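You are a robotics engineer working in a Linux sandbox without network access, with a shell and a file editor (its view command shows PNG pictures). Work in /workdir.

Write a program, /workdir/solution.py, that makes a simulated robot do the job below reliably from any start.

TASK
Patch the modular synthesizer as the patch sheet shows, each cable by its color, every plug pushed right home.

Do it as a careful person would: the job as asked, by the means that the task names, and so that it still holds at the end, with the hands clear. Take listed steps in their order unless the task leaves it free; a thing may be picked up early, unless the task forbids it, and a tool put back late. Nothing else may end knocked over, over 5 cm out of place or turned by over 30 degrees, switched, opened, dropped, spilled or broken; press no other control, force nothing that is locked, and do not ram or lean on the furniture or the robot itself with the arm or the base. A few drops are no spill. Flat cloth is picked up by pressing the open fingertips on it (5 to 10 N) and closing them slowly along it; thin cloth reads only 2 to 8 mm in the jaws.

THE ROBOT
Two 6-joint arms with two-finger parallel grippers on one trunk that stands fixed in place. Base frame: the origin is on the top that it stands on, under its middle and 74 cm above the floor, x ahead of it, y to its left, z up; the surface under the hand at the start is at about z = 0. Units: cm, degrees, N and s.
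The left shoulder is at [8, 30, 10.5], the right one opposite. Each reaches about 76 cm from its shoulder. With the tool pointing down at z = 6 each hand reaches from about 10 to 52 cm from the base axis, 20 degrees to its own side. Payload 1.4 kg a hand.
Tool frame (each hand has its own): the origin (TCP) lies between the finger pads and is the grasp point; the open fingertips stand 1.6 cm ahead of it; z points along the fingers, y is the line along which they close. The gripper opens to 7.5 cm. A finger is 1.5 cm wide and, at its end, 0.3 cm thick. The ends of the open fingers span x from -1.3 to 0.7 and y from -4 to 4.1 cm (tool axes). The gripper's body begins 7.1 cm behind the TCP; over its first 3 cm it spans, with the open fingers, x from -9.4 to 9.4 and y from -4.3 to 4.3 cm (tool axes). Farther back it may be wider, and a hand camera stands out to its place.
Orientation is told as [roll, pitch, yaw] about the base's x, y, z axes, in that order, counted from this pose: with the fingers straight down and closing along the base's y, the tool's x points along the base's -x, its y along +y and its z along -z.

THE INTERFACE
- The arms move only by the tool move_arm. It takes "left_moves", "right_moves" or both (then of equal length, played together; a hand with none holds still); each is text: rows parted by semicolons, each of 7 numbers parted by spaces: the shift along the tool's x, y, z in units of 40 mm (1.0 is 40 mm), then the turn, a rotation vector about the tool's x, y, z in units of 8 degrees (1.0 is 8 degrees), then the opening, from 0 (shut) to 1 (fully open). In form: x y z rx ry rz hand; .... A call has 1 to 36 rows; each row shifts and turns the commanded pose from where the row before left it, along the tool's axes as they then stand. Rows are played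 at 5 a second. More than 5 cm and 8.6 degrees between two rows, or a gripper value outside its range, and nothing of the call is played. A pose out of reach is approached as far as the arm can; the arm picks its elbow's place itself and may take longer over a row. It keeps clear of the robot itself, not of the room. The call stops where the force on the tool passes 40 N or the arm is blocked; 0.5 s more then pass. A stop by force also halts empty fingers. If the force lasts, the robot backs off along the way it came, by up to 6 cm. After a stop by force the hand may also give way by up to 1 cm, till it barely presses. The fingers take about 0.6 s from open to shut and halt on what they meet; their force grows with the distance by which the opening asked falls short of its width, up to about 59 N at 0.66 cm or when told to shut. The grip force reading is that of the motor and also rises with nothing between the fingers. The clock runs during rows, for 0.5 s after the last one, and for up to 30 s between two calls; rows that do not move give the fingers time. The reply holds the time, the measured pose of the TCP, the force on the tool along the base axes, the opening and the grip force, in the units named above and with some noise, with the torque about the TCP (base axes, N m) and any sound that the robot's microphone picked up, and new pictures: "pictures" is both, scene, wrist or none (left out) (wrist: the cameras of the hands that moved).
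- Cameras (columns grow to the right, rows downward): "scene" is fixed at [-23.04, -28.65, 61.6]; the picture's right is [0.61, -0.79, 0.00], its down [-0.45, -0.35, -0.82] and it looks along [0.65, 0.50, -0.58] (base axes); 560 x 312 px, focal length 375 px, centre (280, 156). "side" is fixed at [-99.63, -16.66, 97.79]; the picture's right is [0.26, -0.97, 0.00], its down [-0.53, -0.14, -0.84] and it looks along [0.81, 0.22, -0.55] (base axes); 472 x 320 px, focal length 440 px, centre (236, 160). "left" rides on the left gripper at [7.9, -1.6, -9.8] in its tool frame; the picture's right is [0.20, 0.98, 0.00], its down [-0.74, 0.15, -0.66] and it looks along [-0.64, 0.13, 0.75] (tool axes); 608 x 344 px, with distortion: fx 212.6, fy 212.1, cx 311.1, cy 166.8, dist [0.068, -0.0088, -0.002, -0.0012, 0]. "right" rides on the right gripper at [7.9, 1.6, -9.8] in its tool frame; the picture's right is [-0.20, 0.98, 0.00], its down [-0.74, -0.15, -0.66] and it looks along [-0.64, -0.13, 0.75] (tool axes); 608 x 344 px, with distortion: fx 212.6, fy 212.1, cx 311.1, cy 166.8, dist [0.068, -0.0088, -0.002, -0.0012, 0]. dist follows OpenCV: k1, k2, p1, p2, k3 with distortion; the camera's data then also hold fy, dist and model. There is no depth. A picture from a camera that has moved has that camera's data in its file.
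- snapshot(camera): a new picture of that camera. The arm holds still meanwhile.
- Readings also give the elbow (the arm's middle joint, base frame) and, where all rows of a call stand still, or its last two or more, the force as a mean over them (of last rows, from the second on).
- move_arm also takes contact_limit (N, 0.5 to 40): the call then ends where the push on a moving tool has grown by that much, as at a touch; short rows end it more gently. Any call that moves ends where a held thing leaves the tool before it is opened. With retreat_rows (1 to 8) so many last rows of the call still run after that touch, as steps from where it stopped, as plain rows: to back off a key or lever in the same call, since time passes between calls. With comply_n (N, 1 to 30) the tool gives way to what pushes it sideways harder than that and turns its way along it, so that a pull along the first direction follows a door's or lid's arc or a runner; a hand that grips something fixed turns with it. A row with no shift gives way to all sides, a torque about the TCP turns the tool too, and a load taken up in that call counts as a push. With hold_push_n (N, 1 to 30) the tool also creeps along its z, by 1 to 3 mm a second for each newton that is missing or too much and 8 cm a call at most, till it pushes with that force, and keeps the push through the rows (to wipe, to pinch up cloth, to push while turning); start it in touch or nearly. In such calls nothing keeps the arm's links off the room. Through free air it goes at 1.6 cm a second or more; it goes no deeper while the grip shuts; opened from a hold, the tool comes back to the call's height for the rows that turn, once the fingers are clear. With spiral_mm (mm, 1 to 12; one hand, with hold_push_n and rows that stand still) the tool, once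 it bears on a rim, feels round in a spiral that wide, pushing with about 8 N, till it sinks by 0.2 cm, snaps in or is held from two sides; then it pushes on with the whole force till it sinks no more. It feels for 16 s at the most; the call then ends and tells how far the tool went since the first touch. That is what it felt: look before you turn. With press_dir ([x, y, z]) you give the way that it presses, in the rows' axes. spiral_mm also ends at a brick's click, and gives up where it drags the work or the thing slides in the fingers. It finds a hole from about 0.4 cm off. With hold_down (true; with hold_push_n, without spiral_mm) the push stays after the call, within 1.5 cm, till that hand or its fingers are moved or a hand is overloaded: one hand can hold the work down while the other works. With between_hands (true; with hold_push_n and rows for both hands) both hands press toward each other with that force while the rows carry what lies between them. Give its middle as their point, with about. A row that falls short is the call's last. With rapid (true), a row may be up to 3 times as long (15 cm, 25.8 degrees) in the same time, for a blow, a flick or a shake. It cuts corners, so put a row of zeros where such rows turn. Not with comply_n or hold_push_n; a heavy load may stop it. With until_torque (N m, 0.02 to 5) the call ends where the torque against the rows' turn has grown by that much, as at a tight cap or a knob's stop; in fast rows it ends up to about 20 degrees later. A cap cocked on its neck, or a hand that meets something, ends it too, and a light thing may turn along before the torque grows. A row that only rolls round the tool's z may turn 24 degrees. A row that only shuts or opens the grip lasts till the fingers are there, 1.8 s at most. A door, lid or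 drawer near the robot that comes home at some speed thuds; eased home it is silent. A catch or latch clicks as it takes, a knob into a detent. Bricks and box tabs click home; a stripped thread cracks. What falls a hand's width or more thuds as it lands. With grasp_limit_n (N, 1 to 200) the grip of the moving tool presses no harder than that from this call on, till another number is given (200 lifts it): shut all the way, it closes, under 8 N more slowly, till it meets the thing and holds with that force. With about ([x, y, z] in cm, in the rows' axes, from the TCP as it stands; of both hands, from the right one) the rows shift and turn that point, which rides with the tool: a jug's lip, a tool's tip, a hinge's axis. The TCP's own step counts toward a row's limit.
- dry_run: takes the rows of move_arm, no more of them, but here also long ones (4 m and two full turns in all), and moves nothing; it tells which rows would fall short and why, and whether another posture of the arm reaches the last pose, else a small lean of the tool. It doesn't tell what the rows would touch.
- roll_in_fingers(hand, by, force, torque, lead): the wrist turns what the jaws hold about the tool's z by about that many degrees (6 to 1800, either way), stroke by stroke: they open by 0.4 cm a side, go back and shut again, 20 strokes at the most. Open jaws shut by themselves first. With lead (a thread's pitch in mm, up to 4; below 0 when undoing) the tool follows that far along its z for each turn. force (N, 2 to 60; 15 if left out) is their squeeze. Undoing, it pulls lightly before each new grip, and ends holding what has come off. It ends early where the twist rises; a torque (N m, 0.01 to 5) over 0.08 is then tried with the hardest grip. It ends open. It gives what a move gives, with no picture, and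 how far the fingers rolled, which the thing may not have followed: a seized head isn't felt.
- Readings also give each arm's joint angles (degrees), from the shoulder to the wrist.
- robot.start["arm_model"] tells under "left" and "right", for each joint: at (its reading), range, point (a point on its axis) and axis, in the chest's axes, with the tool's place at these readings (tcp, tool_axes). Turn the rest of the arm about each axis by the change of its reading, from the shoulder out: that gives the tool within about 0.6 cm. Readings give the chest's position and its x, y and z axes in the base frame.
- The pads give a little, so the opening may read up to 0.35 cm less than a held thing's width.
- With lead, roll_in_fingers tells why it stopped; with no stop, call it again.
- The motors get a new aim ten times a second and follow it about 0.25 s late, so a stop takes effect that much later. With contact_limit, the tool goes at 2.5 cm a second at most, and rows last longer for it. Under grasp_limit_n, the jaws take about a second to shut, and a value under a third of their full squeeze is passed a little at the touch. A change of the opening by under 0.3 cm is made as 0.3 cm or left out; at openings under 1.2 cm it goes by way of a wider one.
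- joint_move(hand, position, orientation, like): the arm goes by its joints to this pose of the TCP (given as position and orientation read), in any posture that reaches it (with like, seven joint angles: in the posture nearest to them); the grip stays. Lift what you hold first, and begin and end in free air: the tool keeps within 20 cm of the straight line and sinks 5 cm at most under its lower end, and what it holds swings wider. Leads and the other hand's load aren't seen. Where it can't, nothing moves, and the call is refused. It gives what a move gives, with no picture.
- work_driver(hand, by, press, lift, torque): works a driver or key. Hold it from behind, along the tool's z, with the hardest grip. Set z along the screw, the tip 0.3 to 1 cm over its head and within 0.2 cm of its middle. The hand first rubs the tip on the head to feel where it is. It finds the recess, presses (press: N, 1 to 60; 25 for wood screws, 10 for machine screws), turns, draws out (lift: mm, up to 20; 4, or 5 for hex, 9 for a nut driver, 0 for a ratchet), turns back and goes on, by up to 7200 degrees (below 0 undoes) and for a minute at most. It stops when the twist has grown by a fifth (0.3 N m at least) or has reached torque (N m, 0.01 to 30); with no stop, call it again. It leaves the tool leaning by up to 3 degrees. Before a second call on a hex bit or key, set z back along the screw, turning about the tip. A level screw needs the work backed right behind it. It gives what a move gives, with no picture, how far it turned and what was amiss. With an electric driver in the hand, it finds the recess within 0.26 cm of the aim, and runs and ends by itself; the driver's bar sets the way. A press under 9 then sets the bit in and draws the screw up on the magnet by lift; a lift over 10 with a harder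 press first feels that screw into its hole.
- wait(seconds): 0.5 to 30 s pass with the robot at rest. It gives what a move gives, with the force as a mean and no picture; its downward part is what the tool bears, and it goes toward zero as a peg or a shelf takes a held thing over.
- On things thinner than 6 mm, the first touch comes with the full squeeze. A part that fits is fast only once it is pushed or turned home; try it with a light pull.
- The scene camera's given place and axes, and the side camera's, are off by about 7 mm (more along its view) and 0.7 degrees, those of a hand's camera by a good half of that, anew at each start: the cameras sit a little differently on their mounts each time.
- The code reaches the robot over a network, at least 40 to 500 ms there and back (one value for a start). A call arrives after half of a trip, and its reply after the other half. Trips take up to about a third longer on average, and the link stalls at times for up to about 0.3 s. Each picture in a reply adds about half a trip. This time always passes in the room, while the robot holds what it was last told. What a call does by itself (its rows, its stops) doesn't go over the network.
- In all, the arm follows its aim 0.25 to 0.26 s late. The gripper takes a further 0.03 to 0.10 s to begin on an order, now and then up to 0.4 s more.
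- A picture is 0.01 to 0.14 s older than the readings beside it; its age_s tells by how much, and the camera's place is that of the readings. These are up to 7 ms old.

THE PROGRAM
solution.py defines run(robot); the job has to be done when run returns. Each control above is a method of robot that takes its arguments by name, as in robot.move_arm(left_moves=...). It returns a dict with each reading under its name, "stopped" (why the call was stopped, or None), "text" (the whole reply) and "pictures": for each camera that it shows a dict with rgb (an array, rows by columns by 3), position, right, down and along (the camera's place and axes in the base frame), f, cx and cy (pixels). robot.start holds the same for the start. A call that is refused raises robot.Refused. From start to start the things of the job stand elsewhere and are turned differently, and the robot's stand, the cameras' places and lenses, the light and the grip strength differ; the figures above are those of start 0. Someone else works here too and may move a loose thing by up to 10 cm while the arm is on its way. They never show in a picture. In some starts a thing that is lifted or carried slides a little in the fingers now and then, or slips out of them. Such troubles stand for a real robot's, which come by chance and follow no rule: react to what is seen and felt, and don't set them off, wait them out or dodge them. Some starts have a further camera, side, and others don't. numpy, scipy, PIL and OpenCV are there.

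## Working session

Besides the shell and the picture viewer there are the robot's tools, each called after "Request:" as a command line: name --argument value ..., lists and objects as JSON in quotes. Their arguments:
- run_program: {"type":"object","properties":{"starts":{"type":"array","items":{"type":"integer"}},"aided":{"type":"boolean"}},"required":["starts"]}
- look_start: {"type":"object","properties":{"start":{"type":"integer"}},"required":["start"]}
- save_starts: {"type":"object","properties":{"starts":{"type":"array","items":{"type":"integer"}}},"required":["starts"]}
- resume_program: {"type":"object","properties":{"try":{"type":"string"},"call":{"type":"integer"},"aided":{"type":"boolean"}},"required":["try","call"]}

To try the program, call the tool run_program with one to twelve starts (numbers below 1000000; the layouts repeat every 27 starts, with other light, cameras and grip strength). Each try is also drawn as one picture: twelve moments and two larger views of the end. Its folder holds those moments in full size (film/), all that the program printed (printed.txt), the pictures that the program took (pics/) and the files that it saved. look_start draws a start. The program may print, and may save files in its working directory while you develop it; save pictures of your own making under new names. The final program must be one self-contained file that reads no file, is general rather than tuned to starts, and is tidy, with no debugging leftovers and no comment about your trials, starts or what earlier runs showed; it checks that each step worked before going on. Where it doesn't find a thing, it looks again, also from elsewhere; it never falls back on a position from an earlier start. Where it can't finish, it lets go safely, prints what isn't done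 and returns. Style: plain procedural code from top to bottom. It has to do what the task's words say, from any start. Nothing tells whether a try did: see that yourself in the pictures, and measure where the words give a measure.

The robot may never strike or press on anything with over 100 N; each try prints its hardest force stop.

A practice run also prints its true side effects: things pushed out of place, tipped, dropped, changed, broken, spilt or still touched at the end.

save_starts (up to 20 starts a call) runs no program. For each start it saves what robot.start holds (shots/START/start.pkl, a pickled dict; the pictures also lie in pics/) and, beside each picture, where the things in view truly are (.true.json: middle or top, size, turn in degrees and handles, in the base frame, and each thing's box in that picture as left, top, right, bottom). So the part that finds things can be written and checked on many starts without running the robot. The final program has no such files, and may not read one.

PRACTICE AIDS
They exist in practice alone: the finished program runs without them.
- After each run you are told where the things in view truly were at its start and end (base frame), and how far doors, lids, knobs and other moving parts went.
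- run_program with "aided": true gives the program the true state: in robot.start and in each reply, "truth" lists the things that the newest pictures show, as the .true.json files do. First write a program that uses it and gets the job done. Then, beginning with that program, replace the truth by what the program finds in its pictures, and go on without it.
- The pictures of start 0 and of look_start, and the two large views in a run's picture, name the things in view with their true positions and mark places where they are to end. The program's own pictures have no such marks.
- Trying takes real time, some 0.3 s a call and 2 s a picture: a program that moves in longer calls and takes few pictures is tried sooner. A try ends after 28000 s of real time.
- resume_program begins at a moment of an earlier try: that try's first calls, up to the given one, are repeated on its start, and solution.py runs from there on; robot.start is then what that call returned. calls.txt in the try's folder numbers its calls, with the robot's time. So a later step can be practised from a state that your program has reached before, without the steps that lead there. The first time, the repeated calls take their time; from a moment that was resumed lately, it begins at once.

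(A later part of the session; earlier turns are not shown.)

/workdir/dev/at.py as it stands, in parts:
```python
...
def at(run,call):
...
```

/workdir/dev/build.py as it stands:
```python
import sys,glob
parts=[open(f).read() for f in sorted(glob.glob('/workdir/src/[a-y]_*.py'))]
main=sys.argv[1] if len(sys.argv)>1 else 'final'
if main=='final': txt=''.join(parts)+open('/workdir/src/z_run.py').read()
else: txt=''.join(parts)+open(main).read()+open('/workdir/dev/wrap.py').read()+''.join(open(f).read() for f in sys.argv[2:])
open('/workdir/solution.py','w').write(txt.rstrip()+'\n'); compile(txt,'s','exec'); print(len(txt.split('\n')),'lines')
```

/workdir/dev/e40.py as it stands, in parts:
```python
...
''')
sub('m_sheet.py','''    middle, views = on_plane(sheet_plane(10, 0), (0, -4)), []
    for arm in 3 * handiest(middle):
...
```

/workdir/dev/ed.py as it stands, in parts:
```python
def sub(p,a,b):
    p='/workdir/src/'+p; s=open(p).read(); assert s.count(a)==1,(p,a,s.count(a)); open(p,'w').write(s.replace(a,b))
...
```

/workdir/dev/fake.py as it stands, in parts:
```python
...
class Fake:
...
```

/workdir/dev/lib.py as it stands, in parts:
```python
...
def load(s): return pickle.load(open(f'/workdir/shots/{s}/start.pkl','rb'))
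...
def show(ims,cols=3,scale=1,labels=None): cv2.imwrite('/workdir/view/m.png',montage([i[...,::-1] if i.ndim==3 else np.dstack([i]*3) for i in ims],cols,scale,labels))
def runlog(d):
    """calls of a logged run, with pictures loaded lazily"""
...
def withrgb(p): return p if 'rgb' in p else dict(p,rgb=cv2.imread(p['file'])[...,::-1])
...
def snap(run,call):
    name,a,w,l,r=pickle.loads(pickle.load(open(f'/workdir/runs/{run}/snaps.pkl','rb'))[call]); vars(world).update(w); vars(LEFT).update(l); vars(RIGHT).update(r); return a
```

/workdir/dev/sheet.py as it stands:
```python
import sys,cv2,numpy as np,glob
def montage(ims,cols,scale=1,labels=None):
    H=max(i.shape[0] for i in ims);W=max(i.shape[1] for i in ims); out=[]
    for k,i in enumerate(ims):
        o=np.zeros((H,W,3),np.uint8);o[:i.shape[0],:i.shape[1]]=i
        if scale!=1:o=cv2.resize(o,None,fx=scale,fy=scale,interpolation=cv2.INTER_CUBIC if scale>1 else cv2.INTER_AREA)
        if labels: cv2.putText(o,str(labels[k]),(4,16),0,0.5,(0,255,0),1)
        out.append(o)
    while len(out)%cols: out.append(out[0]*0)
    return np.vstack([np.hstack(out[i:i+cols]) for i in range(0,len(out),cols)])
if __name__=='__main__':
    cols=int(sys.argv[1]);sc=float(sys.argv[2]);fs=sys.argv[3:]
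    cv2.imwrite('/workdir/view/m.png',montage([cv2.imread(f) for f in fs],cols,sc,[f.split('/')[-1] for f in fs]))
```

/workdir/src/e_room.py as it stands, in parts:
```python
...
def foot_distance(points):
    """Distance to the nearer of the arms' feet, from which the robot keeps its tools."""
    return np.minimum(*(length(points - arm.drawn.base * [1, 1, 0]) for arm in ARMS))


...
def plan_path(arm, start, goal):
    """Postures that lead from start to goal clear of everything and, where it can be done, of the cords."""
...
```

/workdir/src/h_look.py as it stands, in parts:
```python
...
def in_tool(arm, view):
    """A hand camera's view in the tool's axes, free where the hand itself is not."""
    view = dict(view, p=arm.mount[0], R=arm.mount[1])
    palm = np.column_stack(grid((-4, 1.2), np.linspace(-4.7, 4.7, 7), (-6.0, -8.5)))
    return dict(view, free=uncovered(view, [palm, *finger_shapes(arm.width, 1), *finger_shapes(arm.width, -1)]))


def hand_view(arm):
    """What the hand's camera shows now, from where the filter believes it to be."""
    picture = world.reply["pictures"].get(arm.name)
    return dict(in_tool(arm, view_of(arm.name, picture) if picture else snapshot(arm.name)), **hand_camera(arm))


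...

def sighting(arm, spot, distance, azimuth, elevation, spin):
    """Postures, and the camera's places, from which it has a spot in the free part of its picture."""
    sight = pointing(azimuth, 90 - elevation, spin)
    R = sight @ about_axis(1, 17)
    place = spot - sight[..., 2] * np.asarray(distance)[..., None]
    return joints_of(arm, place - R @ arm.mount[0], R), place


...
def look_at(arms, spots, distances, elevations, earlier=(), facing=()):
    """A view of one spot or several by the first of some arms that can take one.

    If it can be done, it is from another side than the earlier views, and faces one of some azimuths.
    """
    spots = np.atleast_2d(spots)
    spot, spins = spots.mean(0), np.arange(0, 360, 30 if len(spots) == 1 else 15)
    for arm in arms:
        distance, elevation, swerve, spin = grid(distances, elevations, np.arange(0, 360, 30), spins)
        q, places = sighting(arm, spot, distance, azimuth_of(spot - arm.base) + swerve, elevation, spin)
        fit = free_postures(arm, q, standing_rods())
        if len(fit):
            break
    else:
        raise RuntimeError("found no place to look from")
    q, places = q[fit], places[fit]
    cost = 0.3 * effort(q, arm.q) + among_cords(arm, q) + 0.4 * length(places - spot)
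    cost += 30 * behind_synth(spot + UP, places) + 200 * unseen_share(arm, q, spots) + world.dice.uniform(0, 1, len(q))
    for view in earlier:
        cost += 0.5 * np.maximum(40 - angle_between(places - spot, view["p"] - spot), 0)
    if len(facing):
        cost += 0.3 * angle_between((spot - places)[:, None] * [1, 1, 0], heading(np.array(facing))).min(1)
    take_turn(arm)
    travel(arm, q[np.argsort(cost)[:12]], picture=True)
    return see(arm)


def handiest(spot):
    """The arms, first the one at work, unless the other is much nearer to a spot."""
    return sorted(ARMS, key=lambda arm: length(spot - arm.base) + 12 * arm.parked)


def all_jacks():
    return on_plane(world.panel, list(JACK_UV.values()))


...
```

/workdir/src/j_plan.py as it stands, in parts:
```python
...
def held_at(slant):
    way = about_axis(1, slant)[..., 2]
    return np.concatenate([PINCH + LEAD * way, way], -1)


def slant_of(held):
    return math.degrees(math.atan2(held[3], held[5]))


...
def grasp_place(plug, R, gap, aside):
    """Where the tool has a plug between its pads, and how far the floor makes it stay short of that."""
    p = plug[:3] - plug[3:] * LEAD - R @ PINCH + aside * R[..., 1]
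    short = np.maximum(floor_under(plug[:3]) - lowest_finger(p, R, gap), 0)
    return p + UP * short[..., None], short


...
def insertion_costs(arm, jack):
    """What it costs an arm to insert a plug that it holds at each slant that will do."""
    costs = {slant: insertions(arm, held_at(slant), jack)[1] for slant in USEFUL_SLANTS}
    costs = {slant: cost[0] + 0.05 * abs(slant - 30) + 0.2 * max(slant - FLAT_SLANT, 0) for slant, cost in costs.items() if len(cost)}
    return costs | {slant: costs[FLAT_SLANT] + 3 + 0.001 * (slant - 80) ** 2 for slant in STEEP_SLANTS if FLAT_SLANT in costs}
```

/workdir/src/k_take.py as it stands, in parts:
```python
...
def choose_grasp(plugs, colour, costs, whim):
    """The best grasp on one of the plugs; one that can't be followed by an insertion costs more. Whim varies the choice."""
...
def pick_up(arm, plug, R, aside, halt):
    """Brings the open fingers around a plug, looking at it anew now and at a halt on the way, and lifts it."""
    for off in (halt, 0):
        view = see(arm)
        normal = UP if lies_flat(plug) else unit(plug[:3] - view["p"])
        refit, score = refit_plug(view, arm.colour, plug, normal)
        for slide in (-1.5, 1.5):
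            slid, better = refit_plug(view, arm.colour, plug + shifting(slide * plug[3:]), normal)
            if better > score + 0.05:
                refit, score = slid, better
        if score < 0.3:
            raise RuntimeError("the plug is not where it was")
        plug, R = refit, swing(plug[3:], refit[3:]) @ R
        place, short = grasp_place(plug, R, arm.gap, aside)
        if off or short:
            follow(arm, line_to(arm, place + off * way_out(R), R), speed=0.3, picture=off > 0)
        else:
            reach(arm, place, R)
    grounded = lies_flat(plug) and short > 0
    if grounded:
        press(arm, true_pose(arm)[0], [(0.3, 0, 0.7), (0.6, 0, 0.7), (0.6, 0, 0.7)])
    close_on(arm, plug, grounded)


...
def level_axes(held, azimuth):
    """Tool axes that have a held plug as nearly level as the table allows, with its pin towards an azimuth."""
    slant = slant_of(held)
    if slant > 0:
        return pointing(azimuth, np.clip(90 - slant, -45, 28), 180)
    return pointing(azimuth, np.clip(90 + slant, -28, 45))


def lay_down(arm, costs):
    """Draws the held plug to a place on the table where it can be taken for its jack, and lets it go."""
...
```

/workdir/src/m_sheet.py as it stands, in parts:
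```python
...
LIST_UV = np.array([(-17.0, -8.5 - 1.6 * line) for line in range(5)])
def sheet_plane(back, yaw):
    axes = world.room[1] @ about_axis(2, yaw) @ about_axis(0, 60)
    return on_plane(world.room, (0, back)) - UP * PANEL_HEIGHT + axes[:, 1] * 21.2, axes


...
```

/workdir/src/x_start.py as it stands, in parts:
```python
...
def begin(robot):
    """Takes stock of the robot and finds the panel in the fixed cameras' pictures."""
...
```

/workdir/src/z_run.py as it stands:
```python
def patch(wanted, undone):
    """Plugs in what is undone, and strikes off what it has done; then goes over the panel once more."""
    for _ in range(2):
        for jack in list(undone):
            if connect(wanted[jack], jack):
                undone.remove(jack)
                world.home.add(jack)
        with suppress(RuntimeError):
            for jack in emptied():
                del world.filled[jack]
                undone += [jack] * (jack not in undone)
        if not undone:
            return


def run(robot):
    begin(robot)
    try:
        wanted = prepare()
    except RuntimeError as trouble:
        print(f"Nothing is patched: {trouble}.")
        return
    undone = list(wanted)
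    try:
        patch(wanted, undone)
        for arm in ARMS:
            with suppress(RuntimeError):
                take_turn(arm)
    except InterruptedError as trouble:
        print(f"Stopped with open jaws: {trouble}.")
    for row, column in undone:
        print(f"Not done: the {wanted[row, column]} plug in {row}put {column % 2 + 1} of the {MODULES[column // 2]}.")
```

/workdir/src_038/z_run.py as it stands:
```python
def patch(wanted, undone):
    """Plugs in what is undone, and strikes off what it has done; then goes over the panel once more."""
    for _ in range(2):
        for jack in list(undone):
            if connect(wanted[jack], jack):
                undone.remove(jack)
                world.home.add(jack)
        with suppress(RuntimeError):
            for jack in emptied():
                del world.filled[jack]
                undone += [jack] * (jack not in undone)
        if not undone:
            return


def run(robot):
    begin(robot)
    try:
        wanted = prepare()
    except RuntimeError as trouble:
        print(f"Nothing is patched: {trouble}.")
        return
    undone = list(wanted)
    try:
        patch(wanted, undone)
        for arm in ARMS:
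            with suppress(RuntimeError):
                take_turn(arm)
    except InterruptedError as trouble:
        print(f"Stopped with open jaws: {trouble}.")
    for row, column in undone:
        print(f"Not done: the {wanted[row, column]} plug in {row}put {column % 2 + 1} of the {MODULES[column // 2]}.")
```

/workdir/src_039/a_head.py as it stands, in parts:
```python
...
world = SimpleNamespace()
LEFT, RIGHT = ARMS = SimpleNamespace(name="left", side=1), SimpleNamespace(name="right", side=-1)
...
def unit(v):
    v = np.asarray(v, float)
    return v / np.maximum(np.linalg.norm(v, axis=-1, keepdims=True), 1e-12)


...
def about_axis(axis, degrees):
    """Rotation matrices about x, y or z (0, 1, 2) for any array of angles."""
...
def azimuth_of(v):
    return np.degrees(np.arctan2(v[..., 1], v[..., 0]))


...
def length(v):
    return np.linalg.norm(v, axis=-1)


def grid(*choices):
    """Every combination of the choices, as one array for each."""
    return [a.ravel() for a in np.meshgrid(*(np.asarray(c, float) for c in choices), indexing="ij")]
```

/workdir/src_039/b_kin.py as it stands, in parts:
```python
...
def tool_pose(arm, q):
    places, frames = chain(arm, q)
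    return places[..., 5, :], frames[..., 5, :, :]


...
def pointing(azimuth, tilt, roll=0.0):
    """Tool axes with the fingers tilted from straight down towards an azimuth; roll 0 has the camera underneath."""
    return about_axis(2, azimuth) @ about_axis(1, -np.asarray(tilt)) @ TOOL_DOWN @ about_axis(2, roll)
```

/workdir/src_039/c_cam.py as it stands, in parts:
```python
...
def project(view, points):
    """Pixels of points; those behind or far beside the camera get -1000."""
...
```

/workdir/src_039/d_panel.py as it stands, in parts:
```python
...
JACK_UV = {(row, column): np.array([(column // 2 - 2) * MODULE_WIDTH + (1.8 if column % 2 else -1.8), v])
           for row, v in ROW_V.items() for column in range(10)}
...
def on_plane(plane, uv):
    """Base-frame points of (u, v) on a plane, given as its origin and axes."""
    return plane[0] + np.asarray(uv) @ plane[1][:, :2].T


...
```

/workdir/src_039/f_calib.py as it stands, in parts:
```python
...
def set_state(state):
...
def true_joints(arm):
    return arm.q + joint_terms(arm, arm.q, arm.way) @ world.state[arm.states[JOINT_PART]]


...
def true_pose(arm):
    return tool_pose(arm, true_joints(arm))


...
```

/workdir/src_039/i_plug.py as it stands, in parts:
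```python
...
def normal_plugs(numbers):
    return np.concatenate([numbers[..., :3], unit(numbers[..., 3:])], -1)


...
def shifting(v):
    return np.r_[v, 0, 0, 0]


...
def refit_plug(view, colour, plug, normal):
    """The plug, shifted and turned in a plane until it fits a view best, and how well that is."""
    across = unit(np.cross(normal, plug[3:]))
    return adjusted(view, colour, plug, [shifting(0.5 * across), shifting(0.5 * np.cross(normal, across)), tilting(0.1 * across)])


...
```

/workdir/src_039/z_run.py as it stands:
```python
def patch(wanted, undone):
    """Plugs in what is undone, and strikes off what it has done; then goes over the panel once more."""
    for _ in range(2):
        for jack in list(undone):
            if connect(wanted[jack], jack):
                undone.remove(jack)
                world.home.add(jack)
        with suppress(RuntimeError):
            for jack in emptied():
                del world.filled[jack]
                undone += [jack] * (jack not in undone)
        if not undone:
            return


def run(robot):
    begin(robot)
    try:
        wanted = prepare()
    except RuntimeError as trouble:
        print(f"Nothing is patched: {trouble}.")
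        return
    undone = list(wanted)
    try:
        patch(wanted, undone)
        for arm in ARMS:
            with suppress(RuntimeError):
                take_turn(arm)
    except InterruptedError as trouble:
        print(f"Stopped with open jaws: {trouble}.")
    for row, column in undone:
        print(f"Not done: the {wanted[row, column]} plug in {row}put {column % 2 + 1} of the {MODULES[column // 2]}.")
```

```bash
cd /workdir/dev && grep -n "unseen_share" ../src/*.py && cat > t75.py <<'EOF'
exec(open('/workdir/dev/lib.py').read())
LAST={}
def see(arm):
    v=in_tool(arm,arm.first_view); p,R=true_pose(arm)
    LAST['v']=(v,p,R); return dict(hand_view(arm))
ims=[];labs=[]
for s in (19,12,7):
    st=load(s); begin(Fake(st))
    for arm in sorted(ARMS, key=lambda arm: -length(arm.base - world.panel[0])): look_at([arm],all_jacks(),(32,38,44),(50,65))
    spots = on_plane(sheet_plane(10, 0), np.column_stack(grid(np.linspace(-21, 21, 7), (-15, -9, -3, 3))))
    views, facing = [], [azimuth_of(world.room[1][:, 1])]
    for arm in handiest(spots.mean(0)):
        views.append(look_at([arm], spots, (32, 38, 44), (10, 25, 40), views, facing)); v,p,R=LAST['v']
        im=np.dstack([v['free']*120]*3).astype(np.uint8)
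        for x in project(v,(spots-p)@R): cv2.circle(im,tuple(int(a) for a in x),3,(255,255,0),-1)
        need=on_plane(sheet_plane(10,0),np.vstack([list(JACK_UV.values()),LIST_UV]))
        for x in project(v,(need-p)@R): cv2.circle(im,tuple(int(a) for a in x),2,(255,0,0),-1)
        ims.append(im); labs.append(f'{s} {arm.name} w{arm.width:.1f}')
show(ims,2,0.8,labs)
EOF
timeout 300 python3 t75.py
```

```text
../src/h_look.py:92:def unseen_share(arm, q, spots):
../src/h_look.py:116:    cost += 30 * behind_synth(spot + UP, places) + 200 * unseen_share(arm, q, spots) + world.dice.uniform(0, 1, len(q))
```

View /workdir/view/m.png

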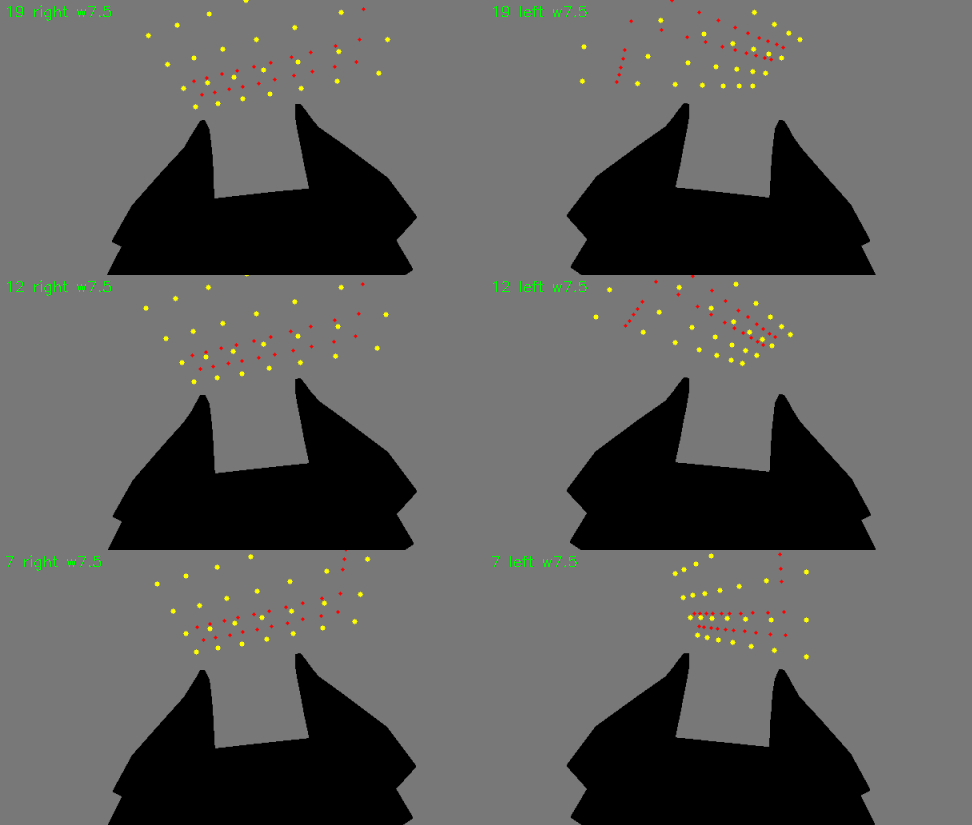

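```bash
cd /workdir/dev && cat > e41.py <<'EOF'
from ed import sub, cut
sub('h_look.py','''def sighting(arm, spot, distance, azimuth, elevation, spin):
    """Postures, and the camera's places, from which it has a spot in the free part of its picture."""
    sight = pointing(azimuth, 90 - elevation, spin)
    R = sight @ about_axis(1, 17)
''','''def sighting(arm, spot, distance, azimuth, elevation, spin, past=17):
    """Postures, and the camera's places, from which it sees a spot past the fingertips, at an angle to the fingers."""
    sight = pointing(azimuth, 90 - elevation, spin)
    R = sight @ about_axis(1, past)
''')
sub('h_look.py','''    spot, spins = spots.mean(0), np.arange(0, 360, 30 if len(spots) == 1 else 15)
    for arm in arms:
        distance, elevation, swerve, spin = grid(distances, elevations, np.arange(0, 360, 30), spins)
        q, places = sighting(arm, spot, distance, azimuth_of(spot - arm.base) + swerve, elevation, spin)
''','''    spot, (step, angles) = spots.mean(0), (30, [17]) if len(spots) == 1 else (15, [13, 17, 21])
    distance, elevation, swerve, spin, past = grid(distances, elevations, range(0, 360, step), range(0, 360, step), angles)
    for arm in arms:
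        q, places = sighting(arm, spot, distance, azimuth_of(spot - arm.base) + swerve, elevation, spin, past)
''')
sub('m_sheet.py','''    spots = on_plane(sheet_plane(10, 0), np.column_stack(grid(np.linspace(-21, 21, 7), (-15, -9, -3, 3))))
''','''    spots = np.vstack([on_plane(sheet_plane(back, 0), [*JACK_UV.values(), *LIST_UV, *LIST_UV]) for back in (7, 12)])
''')
EOF
python3 e41.py && sed -i 's/    spots = on_plane(sheet_plane(10, 0).*/    spots = np.vstack([on_plane(sheet_plane(back, 0), [*JACK_UV.values(), *LIST_UV, *LIST_UV]) for back in (7, 12)])/' t74.py t75.py && timeout 560 python3 t74.py 0 27 2>&1 | cut -c1-200
```

```text
0 ? r1.00 l1.00 | l1.00 d41 a28 | r1.00 d36 a16 | l1.00 d42 a33 0s
1 ? l1.00 r1.00 | r1.00 d43 a7 | l1.00 d42 a36 | r1.00 d47 a27 0s
2 ? l1.00 r1.00 | r1.00 d47 a28 | l1.00 d42 a47 | r1.00 d37 a41 0s
3 ? l1.00 r1.00 | r1.00 d44 a8 | l1.00 d43 a45 | r1.00 d45 a27 1s
4  r1.00 l1.00 | l1.00 d43 a28 | r1.00 d40 a45 | l1.00 d43 a33 0s
5 ? r1.00 l1.00 | l1.00 d46 a16 | r1.00 d44 a34 | l1.00 d38 a56 0s
6  l1.00 r1.00 | r1.00 d46 a3 | l1.00 d44 a40 | r1.00 d48 a28 0s
7 ? l1.00 r1.00 | r1.00 d47 a27 | l1.00 d44 a48 | r1.00 d36 a42 0s
8 ? l1.00 r1.00 | r1.00 d47 a27 | l1.00 d44 a49 | r1.00 d36 a42 0s
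9 ? l1.00 r1.00 | r1.00 d47 a27 | l1.00 d42 a34 | r1.00 d35 a17 0s
10 ? l1.00 r1.00 | r1.00 d43 a17 | l1.00 d42 a32 | r1.00 d35 a49 0s
11 ? r1.00 l1.00 | l1.00 d41 a28 | r1.00 d36 a43 | l1.00 d46 a14 1s
12 ? l1.00 r1.00 | r1.00 d42 a12 | l1.00 d41 a30 | r1.00 d44 a30 0s
13 ? l1.00 r1.00 | r1.00 d44 a8 | l1.00 d43 a45 | r1.00 d46 a27 0s
14  l1.00 r1.00 | r1.00 d42 a7 | l1.00 d43 a42 | r1.00 d46 a27 0s
15 ? l1.00 r1.00 | r1.00 d43 a8 | l1.00 d42 a32 | r1.00 d47 a27 1s
16  l1.00 r1.00 | r1.00 d44 a5 | l0.96 d40 a37 | r1.00 d47 a27 0s
17 ? l1.00 r1.00 | r1.00 d47 a28 | l1.00 d38 a57 | r1.00 d42 a14 0s
18 ? l1.00 r1.00 | r1.00 d47 a28 | l1.00 d42 a44 | r1.00 d37 a40 0s
19  l1.00 r1.00 | r1.00 d42 a9 | l1.00 d41 a32 | r1.00 d46 a27 0s
20 ? l1.00 r1.00 | r1.00 d44 a16 | l1.00 d42 a33 | r1.00 d36 a47 0s
21 ? r1.00 l1.00 | l1.00 d42 a30 | r1.00 d36 a44 | l1.00 d38 a57 0s
22 ? l1.00 r1.00 | r1.00 d42 a12 | l1.00 d42 a33 | r1.00 d44 a30 0s
23  r1.00 l1.00 | l1.00 d41 a29 | r1.00 d35 a42 | l1.00 d46 a15 1s
24  r1.00 l1.00 | l1.00 d45 a29 | r1.00 d37 a11 | l1.00 d47 a34 0s
25  l1.00 r1.00 | r1.00 d44 a15 | l1.00 d45 a34 | r1.00 d35 a45 1s
26 ? l1.00 r1.00 | r1.00 d46 a26 | l1.00 d42 a32 | r1.00 d35 a20 0s
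```

```bash
cd /workdir/dev && grep -n "refit_plug" ../runs/039_start24/notes.txt | sed -n '1,8p' | cut -c1-230; cat > t76.py <<'EOF'
exec(open('/workdir/dev/at.py').read())
import os
world.dice=np.random.default_rng(0)
res=[]
for run in sys.argv[1:]:
    d='/workdir/runs/'+run; S=pickle.load(open(d+'/snaps.pkl','rb')); snap(run,min(S))
    L=runlog(run); n=0; views={}; last=None; T={}
    for e in L[1:]:
        if e[0]=='call':
            n+=1
            if e[3].get('pictures'): last=e[3]
        if e[0]=='keep' and e[1]=='see': views[n]=(e[2],last)
    lines=open(d+'/notes.txt').read().split('\n')
    for i,l in enumerate(lines):
        if '] refit_plug' in l and '   see' in lines[i-1]:
            n=int(re.match(r'\[(\d+)',l)[1]); m=re.search(r'refit_plug \[view. (\w+) \[([^\]]*)\] \[([^\]]*)\]',l)
            col,plug,normal=m[1],normal_plugs(np.array(m[2].split(),float)),unit(np.array(m[3].split(),float))
            k,last=views[n]; arm=LEFT if k['arm']=='left' else RIGHT; arm.width=k['width']; set_state(k['state'])
            world.reply={'pictures':{arm.name:withrgb(last['pictures'][arm.name])}}
            v=dict(hand_view(arm),p=k['p'],R=k['R'])
            f=[refit_plug(v,col,plug+shifting(s*plug[3:]),normal) for s in (0,-1.5,1.5)]
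            b=max(f[1:],key=lambda x:x[1])
            tr=[np.array(t['centre']) for t in last.get('truth',[]) if t['name']==col+' plug']
            tr=min(tr,key=lambda t:length(t-plug[:3])) if tr else np.full(3,np.nan)
            res.append(1)
            if b[1]>f[0][1]+0.03: print(run[-2:],n,col,f'{f[0][1]:.2f}->{b[1]:.2f} along {(f[0][0]-plug)[:3]@plug[3:]:.2f} -> {(b[0]-plug)[:3]@plug[3:]:.2f} truth {(tr-plug[:3])@plug[3:]:.2f}',flush=True)
print(len(res))
EOF
(timeout 560 python3 t76.py 039_start20 039_start21 039_start22 039_start23 039_start24 > /tmp/a.txt 2>&1 &); timeout 560 python3 t76.py 039_start25 039_start27 039_start37 039_start41 039_start42 > /tmp/b.txt 2>&1; sleep 10; cat /tmp/a.txt /tmp/b.txt | cut -c1-200
```

```text
29:[24 t85] refit_plug [view+ yellow [36.9  34.88  0.78 -0.59  0.81 -0.06] [ 0.47 -0.1  -0.88]] -> [[36.98 34.78  0.84 -0.58  0.81 -0.06] 1.19]
30:[24 t85] refit_plug [view- yellow [36.9  34.88  0.78 -0.59  0.81 -0.06] [ 0.68  0.55 -0.49]] -> [[36.83 34.98  0.8  -0.57  0.82 -0.02] 1.08]
31:[24 t85] refit_plug [view+ yellow [33.84 32.59  0.88 -0.58  0.81 -0.06] [ 0.34 -0.22 -0.91]] -> [[33.91 32.53  0.93 -0.6   0.8  -0.06] 1.19]
32:[24 t85] refit_plug [view- yellow [33.84 32.59  0.88 -0.58  0.81 -0.06] [ 0.63  0.51 -0.59]] -> [[33.76 32.7   0.9  -0.57  0.82 -0.04] 1.04]
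40:[25 t91] refit_plug [view+ yellow [36.9  34.88  0.6  -0.6   0.8   0.  ] [0. 0. 1.]] -> [[37.18 34.72  0.6  -0.6   0.8   0.  ] 1.01]
42:[26 t94] refit_plug [view+ yellow [37.18 34.72  0.6  -0.6   0.8   0.  ] [0. 0. 1.]] -> [[37.18 34.7   0.6  -0.61  0.8   0.  ] 0.95]
51:[35 t112] refit_plug [view- yellow [30.94 40.67  0.6  -0.71  0.71  0.  ] [0. 0. 1.]] -> [[30.83 40.89  0.6  -0.74  0.67  0.  ] 0.98]
53:[36 t114] refit_plug [view- yellow [30.83 40.89  0.6  -0.74  0.67  0.  ] [0. 0. 1.]] -> [[30.89 40.73  0.6  -0.77  0.64  0.  ] 0.98]
21 179 red 0.69->0.74 along -0.09 -> -0.65 truth 0.13
23 275 green 0.56->0.59 along -0.03 -> -0.38 truth 0.60
23 476 white 0.87->0.91 along -0.26 -> -0.41 truth 0.40
23 477 white 0.74->0.78 along -0.04 -> -0.34 truth 0.66
24 369 green 0.46->0.49 along -1.22 -> -1.23 truth -0.47
24 370 green 0.24->0.35 along -2.49 -> -2.50 truth -1.71
24 421 green -0.06->-0.01 along -1.08 -> -1.71 truth -8.84
24 439 green -0.03->0.01 along -0.83 -> -1.88 truth -4.17
24 456 green -0.04->-0.01 along -0.30 -> -1.44 truth -12.75
24 516 blue 0.97->1.01 along -0.22 -> -0.56 truth 0.95
24 517 blue 0.70->0.76 along 0.08 -> -0.45 truth 1.16
24 838 green -0.06->-0.02 along -0.63 -> -1.74 truth -13.03
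24 874 green -0.04->-0.01 along -0.62 -> -1.78 truth -8.84
24 892 green 0.38->0.44 along -1.59 -> -1.59 truth -0.41
24 904 green 0.08->0.24 along -0.17 -> -1.65 truth -0.35
24 921 green 0.09->0.16 along 0.10 -> -3.13 truth -1.85
262
25 72 yellow 0.45->0.54 along -2.27 -> -2.27 truth -1.33
25 247 green -0.05->-0.01 along -0.94 -> -1.59 truth -8.46
25 264 green 0.08->0.29 along -0.56 -> -2.52 truth -1.30
25 281 green -0.06->-0.03 along -0.81 -> -1.79 truth -8.69
25 315 green 0.35->0.43 along -1.97 -> -1.95 truth -0.89
25 855 white 0.29->0.33 along 0.79 -> 1.31 truth 3.61
37 434 blue 0.72->0.76 along -0.25 -> -0.85 truth 0.25
42 385 white 0.41->1.14 along -0.68 -> 2.76 truth 2.56
42 386 white 0.42->1.13 along -0.65 -> 2.66 truth 2.43
207
```

```bash
cd /workdir/dev && sed -i 's/if better > score + 0.05:/if better > score + 0.1:/' ../src/k_take.py && cat > t71.py <<'EOF'
exec(open('/workdir/dev/at.py').read())
at('039_start25',737); arm=RIGHT; arm.gap=0; world.tried=[]
def travel(arm,goals,picture=False):
    print('goals',len(goals),[plan_path(arm,true_joints(arm),g) is not None for g in goals[:3]],tool_pose(arm,goals[0])[0] if len(goals) else '')
    raise RuntimeError
costs={a.name: insertion_costs(a,('in',9)) for a in ARMS}
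for held in (np.array([-0.73,0.1,2.05,0.94,0,0.34]),held_at(12),held_at(36),held_at(56),held_at(100),held_at(130),held_at(-10),held_at(-60),held_at(-100),held_at(-140)):
    arm.held=held; arm.taken_towards=azimuth_of(arm.taken_as@np.array([.94,0,.34])); t=time.time()
    R=level_axes(held,30.); print(round(slant_of(held)),(R@held[3:]).round(2),end=' ')
    try: lay_down(arm,costs)
    except RuntimeError: pass
print(time.time()-t)
EOF
timeout 300 python3 t71.py; grep -n "choose_grasp\|STOP\|RAISED" ../runs/039_start22/notes.txt | cut -c1-220 | sed -n '1,40p' | grep -A1 -B1 STOP | head -12
```

```text
70 [ 0.87  0.5  -0.  ] goals 12 [True, True, True] [ 30.92 -38.41   5.68]
12 [ 0.56  0.32 -0.77] goals 12 [True, True, True] [ 31.08 -38.7    6.68]
36 [ 0.78  0.45 -0.44] goals 12 [True, True, True] [ 31.12 -38.83   5.62]
56 [ 0.86  0.5  -0.1 ] goals 12 [True, True, True] [ 32.31 -35.54   5.13]
100 [ 0.87  0.5  -0.  ] goals 12 [True, True, True] [ 31.37 -40.21   5.07]
130 [0.87 0.5  0.  ] goals 12 [True, True, True] [ 34.02 -44.58   4.86]
-10 [ 0.71  0.41 -0.57] goals 12 [True, True, True] [ 32.99 -29.95   5.54]
-60 [0.87 0.5  0.  ] goals 12 [True, True, True] [ 33.86 -34.49   4.97]
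-100 [ 0.87  0.5  -0.  ] goals 12 [True, True, True] [ 30.76 -37.31   5.12]
-140 [0.8  0.46 0.37] goals 12 [True, True, True] [ 31.13 -38.92   5.13]
0.0917665958404541
162:[108 t328] choose_grasp [[[10.89 14.52  0.6  -0.95 -0.3   0.  ] [ 9.7  18.14  0.6  -0.96 -0.3   0.  ]] red dict 0.00] -> <left s56 t34 c1.8 [ 9.7  18.14  0.6  -0.96 -0.3   0.  ]>
167:[112 t341] STOP None ["left hand out of reach, approached as far as the arm can: row 2 (row 2: the arm would meet the robot's body; short by 0.4 cm and 2.0 degrees)"]
173:[117 t352] STOP None ['right hand out of reach, approached as far as the arm can: row 25 (row 25: joint 4 at its end (1 is at the shoulder); short by 0.4 cm and 2.0 degrees)']
174:[117 t358] size_up RAISED the arm was stopped
--
176:[117 t358] plug_in [red [out 2]] RAISED the arm was stopped
178:[122 t371] STOP None ["left hand out of reach, approached as far as the arm can: row 8 (row 8: the arm would meet the robot's body; short by 0.4 cm and 0.0 degrees)"]
179:[122 t374] lay_down [left dict] RAISED the arm was stopped
197:[130 t397] choose_grasp [[[  4.89 -15.9    0.83  -0.98   0.05  -0.17] [17.63 -0.86  0.69  0.04  1.   -0.06]] red dict 0.60] -> <right s50 t30 c0.3 [  4.89 -15.9    0.83  -0.98   0.05  -0.17]>
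200:[132 t405] STOP None ["right hand out of reach, approached as far as the arm can: row 1 (row 1: the arm would meet the robot's body; short by 0.5 cm and 0.0 degrees)"]
201:[132 t406] take [<right s50 t30 c0.3 [  4.89 -15.9    0.83  -0.98   0.05  -0.17]> red] RAISED the arm was stopped
--
```

```bash
cd /workdir/dev && cat > t77.py <<'EOF'
exec(open('/workdir/dev/at.py').read())
def neighbours(c): return []
d='/workdir/runs/039_start22'; seen_=0
for l in open(d+'/notes.txt'):
    if '] choose_grasp' in l and '->' in l:
        n=int(re.match(r'\[(\d+)',l)[1]); body=l.split('choose_grasp ')[1].split(' dict')[0]; col=body.split()[-1]
        plugs=[normal_plugs(np.array(x.split(),float)) for x in re.findall(r'\[([-\d\. e]+)\]',body)]
        if min(foot_ for foot_ in [min(length(p[:3]-[6,30*s,0]) for s in(1,-1)) for p in plugs])>17: continue
        tried=getattr(world,'tried',[]); at('039_start22',n); world.tried=tried
        jack=[j for j in ([('out',2),('in',4)] if col=='red' else [('out',1),('in',6)] if col=='green' else [('out',4),('in',8)] if col=='blue' else [('out',6),('in',9)] if col=='white' else [('out',0),('in',2)]) if j not in world.filled][0]
        costs={a.name: insertion_costs(a,jack) for a in ARMS}; t=time.time()
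        try: g=choose_grasp(plugs,col,costs,0)
        except RuntimeError as e: print(n,col,e); continue
        p=grasp_place(g.plug,g.R,g.gap,g.aside)[0]
        print(n,col,[p_[:2].round(0).tolist() for p_ in plugs],g.arm.name,g.slant,f'c{g.cost:.1f} foot {foot_distance(p):.1f}',g.plug[:2],f'{time.time()-t:.1f}s | was',l.split('-> ')[1][:22])
EOF
timeout 500 python3 t77.py 2>&1 | cut -c1-200
```

```text
108 red [[11.0, 15.0], [10.0, 18.0]] left 56.0 c1.8 foot 16.3 [10.89 14.52] 0.4s | was <left s56 t34 c1.8 [ 9
130 red [[5.0, -16.0], [18.0, -1.0]] right 56.0 c5.3 foot 30.9 [17.63 -0.86] 0.4s | was <right s50 t30 c0.3 [ 
139 red [[5.0, -16.0], [18.0, -1.0]] right 56.0 c8.0 foot 14.3 [  5.01 -15.79] 0.4s | was <right s56 t30 c1.2 [ 
148 red [[5.0, -16.0], [18.0, -1.0]] left 90.0 c1.4 foot 31.4 [17.8  -0.79] 0.4s | was <right s50 t34 c0.8 [ 
157 red [[5.0, -16.0], [18.0, -1.0]] left 50.0 c8.6 foot 14.4 [  4.93 -15.81] 0.5s | was <right s50 t33 c0.6 [ 
166 red [[5.0, -16.0], [18.0, -1.0]] left 100.0 c1.5 foot 31.4 [17.75 -0.89] 0.4s | was <right s50 t36 c4.5 [ 
175 red [[5.0, -16.0], [18.0, -1.0]] right 80.0 c8.0 foot 14.3 [  4.97 -15.78] 0.4s | was <right s56 t31 c1.3 [ 
183 red [[5.0, -16.0], [18.0, -1.0]] left 56.0 c5.4 foot 31.0 [17.64 -0.87] 0.5s | was <right s50 t31 c0.4 [ 
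191 red [[5.0, -16.0], [18.0, -1.0]] right 100.0 c8.4 foot 14.4 [  4.97 -15.75] 0.4s | was <right s56 t31 c1.3 [ 
200 red [[5.0, -16.0]] right 50.0 c12.1 foot 14.4 [  5.02 -15.92] 0.2s | was <right s50 t32 c0.6 [ 
210 red [[5.0, -16.0], [18.0, -1.0]] left 130.0 c2.1 foot 31.3 [17.6  -1.08] 0.5s | was <right s50 t36 c1.9 [ 
221 red [[5.0, -16.0], [18.0, -1.0]] right 50.0 c5.0 foot 30.8 [17.56 -1.  ] 0.5s | was <right s56 t30 c2.6 [ 
479 red [[5.0, -15.0]] right 50.0 c5.7 foot 14.7 [  5.48 -15.39] 0.3s | was <right s50 t31 c0.4 [ 
488 red [[6.0, -15.0]] left 70.0 c6.0 foot 14.9 [  5.52 -15.32] 0.3s | was <right s44 t34 c0.3 [ 
498 red [[5.0, -15.0]] left 90.0 c7.1 foot 15.0 [  5.49 -15.27] 0.3s | was <right s44 t35 c0.3 [ 
507 red [[6.0, -15.0]] left 50.0 c10.4 foot 15.0 [  5.51 -15.35] 0.3s | was <right s50 t27 c3.1 [ 
515 red [[5.0, -15.0]] right 110.0 c9.1 foot 14.5 [  5.47 -15.43] 0.3s | was <right s56 t21 c0.2 [ 
524 red [[6.0, -15.0]] right 61.0 c12.5 foot 14.7 [  5.51 -15.44] 0.3s | was <right s50 t28 c0.2 [ 
534 red [[6.0, -15.0]] left 44.0 c6.3 foot 14.8 [  5.54 -15.33] 0.3s | was <right s44 t33 c0.3 [ 
543 red [[5.0, -15.0]] right 70.0 c5.2 foot 14.7 [  5.46 -15.34] 0.3s | was <right s44 t35 c0.3 [ 
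552 red [[5.0, -15.0]] right 90.0 c6.4 foot 14.8 [  5.48 -15.36] 0.3s | was <right s44 t34 c0.3 [ 
561 red [[5.0, -15.0]] right 44.0 c9.9 foot 14.7 [  5.45 -15.39] 0.4s | was <right s50 t29 c0.2 [ 
570 red [[5.0, -15.0]] right 50.0 c5.3 foot 14.8 [  5.47 -15.3 ] 0.3s | was <right s50 t30 c0.3 [ 
579 red [[5.0, -15.0]] left 70.0 c6.4 foot 14.8 [  5.44 -15.35] 0.3s | was <right s44 t36 c1.5 [ 
```

```bash
cd /workdir && python3 dev/build.py final && (python3 -m pyflakes solution.py 2>&1 | head); awk 'length>120' solution.py | wc -l; awk 'length>130 {print FNR": "length}' solution.py | tr '\n' ' '; python3 - <<'EOF'
import ast,re
s=open('/workdir/solution.py').read(); t=ast.parse(s)
names=[n.name for n in t.body if isinstance(n,ast.FunctionDef)]+[x.id for n in t.body if isinstance(n,ast.Assign) for tg in n.targets for x in ast.walk(tg) if isinstance(x,ast.Name)]+[a.asname or a.name for n in t.body if isinstance(n,(ast.Import,ast.ImportFrom)) for a in n.names]
print([n for n in names if len(re.findall(r'\b'+n+r'\b',s))<2])
print(sorted(set(re.findall(r'\b(?:world|arm)\.(\w+)',s))))
for f in [n for n in t.body if isinstance(n,ast.FunctionDef)]:
    st={x.id for x in ast.walk(f) if isinstance(x,ast.Name) and isinstance(x.ctx,ast.Store)}|{a.arg for a in f.args.args}; ld={x.id for x in ast.walk(f) if isinstance(x,ast.Name) and isinstance(x.ctx,ast.Load)}
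    if st-ld-{'_'}: print(f.name,st-ld-{'_'})
EOF
```

```text
2012 lines
python3.13: No module named pyflakes
45
309: 134 492: 131 512: 135 832: 131 1202: 131 1280: 131 1281: 135 1329: 134 1593: 140 1626: 135 1628: 136 1632: 135 1731: 133 1742: 133 1905: 144 ['run']
['aim', 'at_rest', 'axes', 'balance', 'base', 'calibrated', 'colour', 'dice', 'doubt', 'doubtful', 'drawn', 'filled', 'first_view', 'fixed_cameras', 'gap', 'held', 'home', 'in_step', 'lag', 'last_seen', 'mishaps', 'mount', 'name', 'overseen', 'overseer', 'panel', 'parked', 'q', 'reply', 'robot', 'room', 'search_views', 'side', 'snapped', 'squeeze', 'state', 'states', 'taken_towards', 'tried', 'wall', 'way', 'width']
```

```bash
cd /workdir && cp solution.py /tmp/before.py && grep -nE '.{121,}' src/*.py | sed 's/^src\///'
```

```text
d_panel.py:107:        left, right, top, bottom = max(x - w, reach), min(x + w + 1, width - reach), max(y - h, reach), min(y + h + 1, height - reach)
e_room.py:4:FINGER = ((1.55, -0.65, 0.25), (0.7, -1.5, 0.4), (-0.3, -2.3, 0.55), (-1.4, -3.1, 0.75), (-3.2, -4.3, 1.55), (-5.3, -5.5, 2.4))
e_room.py:140:    """How deep the hand is where cords lie or arch over the panel, or how far it hoists or strains the cable it holds."""
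e_room.py:144:        depth = np.maximum(depth, -box_distance(in_axes(world.panel, p), (-27, -16, -20), (27, 14, 18 if arm.held is None else 8)))
e_room.py:163:    raised = [joints_of(arm, p + UP * up + inward * back, R) for up, back in ((6, 0), (12, 0), (12, 8), (20, 4), (6, 10))]
e_room.py:164:    tucked = [ends * [1, 0, 0, 0, 0.5, 0.5] + [0, *bend, 0, 0] for bend in ((-15, 85, 75), (-35, 110, 60), (0, 60, 75), (-20, 60, 20))]
f_calib.py:68:        slopes = np.column_stack([expected(state + step) - now for step in np.eye(len(prior))[probed] * 0.01]) @ spread / 0.01
g_move.py:93:        arm.lag = np.clip(arm.lag + change * [way < 0, way > 0], [-2.5 * FRICTION, -FRICTION], [FRICTION, 2.5 * FRICTION])
g_move.py:165:    """Lifts the hand, if need be drawing it in as well; not if something has caught in the jaws, which it would drag along."""
h_look.py:5:    return [np.array([(x, sign * (width / 2 + y), z) for z, rear, thick in pair for x in (FINGER_FRONT, rear) for y in (0, thick)])
h_look.py:106:    distance, elevation, swerve, spin, past = grid(distances, elevations, range(0, 360, step), range(0, 360, step), angles)
i_plug.py:11:                          + [(1.35, 0.42, 0.43, 0, 1, 1.2), (1.35, 0.29, 0.52, 0, 1, 1.2), (-1.35, 0.52, -0.3, 0, -1, 0.6),
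i_plug.py:47:            view[colour] = np.clip(np.log((light + 15) / (around + 15)) / 0.5 - 0.2, 0, 1) * np.clip(2.2 - 5 * saturation, 0, 1)
i_plug.py:50:            view[colour] = np.clip((saturation * value / (value + 12) - 0.2) / 0.25, 0, 1) * np.clip((24 - off) / 10, 0, 1)
i_plug.py:91:    """A penalty for plugs that reach into the table or the synthesizer, and small ones for those that don't rest on them."""
i_plug.py:95:    return 0.3 * sunk + 0.04 * np.tanh(np.abs(heights[:, 1:]).sum(1) / 0.8) + 0.08 * np.tanh(np.maximum(heights[:, 0], 0) / 0.8)
i_plug.py:157:    return adjusted(view, colour, plug, [shifting(0.5 * across), shifting(0.5 * np.cross(normal, across)), tilting(0.1 * across)])
i_plug.py:222:        if score > 0.35 and not seated and all(rod_distance(plug[:3], p[:3] - 2 * p[3:], p[:3] + 2 * p[3:]) > 1 for p, _ in found):
j_plan.py:59:    With a skew the fingers turn the plug as they close; set aside, they fit in beside something and push the plug off it.
j_plan.py:68:    cost = 0.2 * np.maximum(10 - room, 0) + 5 * short + 25 * np.maximum(short - 0.6, 0) + 0.05 * rolled + 0.01 * np.abs(q[:, 4])
j_plan.py:74:    cost[fit] += np.interp(clearance(arm, q, gap, rods + [plug_rod(near) for near in loose], floor), (-0.7, -0.3, 0.4), (16, 3, 0))
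j_plan.py:75:    return [SimpleNamespace(arm=arm, plug=plug, slant=slant[i], R=R[i], gap=gap, aside=aside, cost=cost[i]) for i in fit[clear > -0.6]]
j_plan.py:96:        deep, high = (joints_of(arm, *upright_pose(held_at(slant), place - UP * depth, azimuths)) for depth in (PIN, -2))
j_plan.py:114:    cost = (4 * np.maximum(1 - clear, 0) + 0.2 * np.maximum(10 - room, 0) + 0.5 * np.maximum(FIRM - force, 0) + 1.5 * hidden
j_plan.py:123:    costs = {slant: cost[0] + 0.05 * abs(slant - 30) + 0.2 * max(slant - FLAT_SLANT, 0) for slant, cost in costs.items() if len(cost)}
j_plan.py:124:    return costs | {slant: costs[FLAT_SLANT] + 3 + 0.001 * (slant - 80) ** 2 for slant in STEEP_SLANTS if FLAT_SLANT in costs}
k_take.py:18:    """The loose plugs of a colour that are found by looking at a spot and along their cord, each seen from two sides."""
k_take.py:65:    """The best grasp on one of the plugs; one that can't be followed by an insertion costs more. Whim varies the choice."""
k_take.py:170:    spots = spots[(np.abs(local[:, 0]) < 42) & (local[:, 1] > -42) & (synth_distance(spots) > 5) & (foot_distance(spots) > 16)]
k_take.py:190:    cost += 0.08 * length(spots - plug[:3]) + 0.2 * np.maximum(12 - joint_room(q).min(1), 0) + 0.02 * np.abs(q[:, -1, 4])
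k_take.py:206:    pick_up(arm, np.r_[(p + R @ pivot + lead * way)[:2], PLUG_RADIUS, way], pointing(azimuth[best], tilts[-1], 180), 0, 0.3)
k_take.py:215:        cramped = np.maximum(12 - joint_room(q).min(1), 0) + 4 * np.maximum(2.5 - clearance(arm, q[:, 1], 3.0, [], 0), 0)
k_take.py:261:        if not plugs or any(rod_distance(plug[:3], jack_place(jack), jack_place(jack) + 3 * UP) < 0.8 and plug[5] < -0.8 for plug in plugs):
l_insert.py:20:    """Postures for an arm that holds its plug in front of a jack, and for the other, which sees it close by and half from the side."""
l_insert.py:22:    along, back, height, swerve, tilt, roll = grid(range(-21, 22, 7), (17, 23), (8, 12), (-30, 0, 30), (30, 50, 70), range(-60, 61, 30))
l_insert.py:26:    cost = 0.15 * np.abs(along) + among_cords(arm, q) + 0.1 * effort(q, arm.q) + 0.02 * np.abs(roll) + world.dice.uniform(0, 1, len(q))
l_insert.py:77:    """Sets the tip down on the panel and maybe rubs it sideways, so that it drops into a hole nearby; tells where it ends."""
l_insert.py:88:    steps = [(sink * share, 0, 0.7) for share in np.linspace(0.3, 1, 4 if rub else 7)] + [(sink, 0, 2.5 if rub else 1.5)] * 2
l_insert.py:90:        steps += [(sink, stroke, 2.5) for stroke in STROKES for _ in range(3)] + [(sink, 0, push) for push in (2.5, 5, 6, 6, 6)]
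l_insert.py:99:    """Feels for a jack with the tip, along the line of sight, where pictures tell least; tells whether the tip sank in."""
l_insert.py:125:        azimuth = azimuths[travel(arm, joints_of(arm, *upright_pose(arm.held, jack_place(jack) + UP * 4.5, azimuths)), picture=True)]
l_insert.py:136:    """Works the pin into the mouth of the jack, then turns the hand up over the lightly held plug, where the arm can push harder."""
l_insert.py:153:    """Pushes ever harder, rocking the hand about the pin, until the plug snaps home or the arm can do no more; lets it go."""
m_sheet.py:2:# The sheet leans behind the synthesizer. It shows the panel with a dot on each jack in use, and a list of the cables below.
m_sheet.py:20:    scores = {colour: saturation * np.minimum(3 * value, 1) * (1 - (((hue - own + 180) % 360 - 180) / 36) ** 2) for colour, own in HUES.items()}
```

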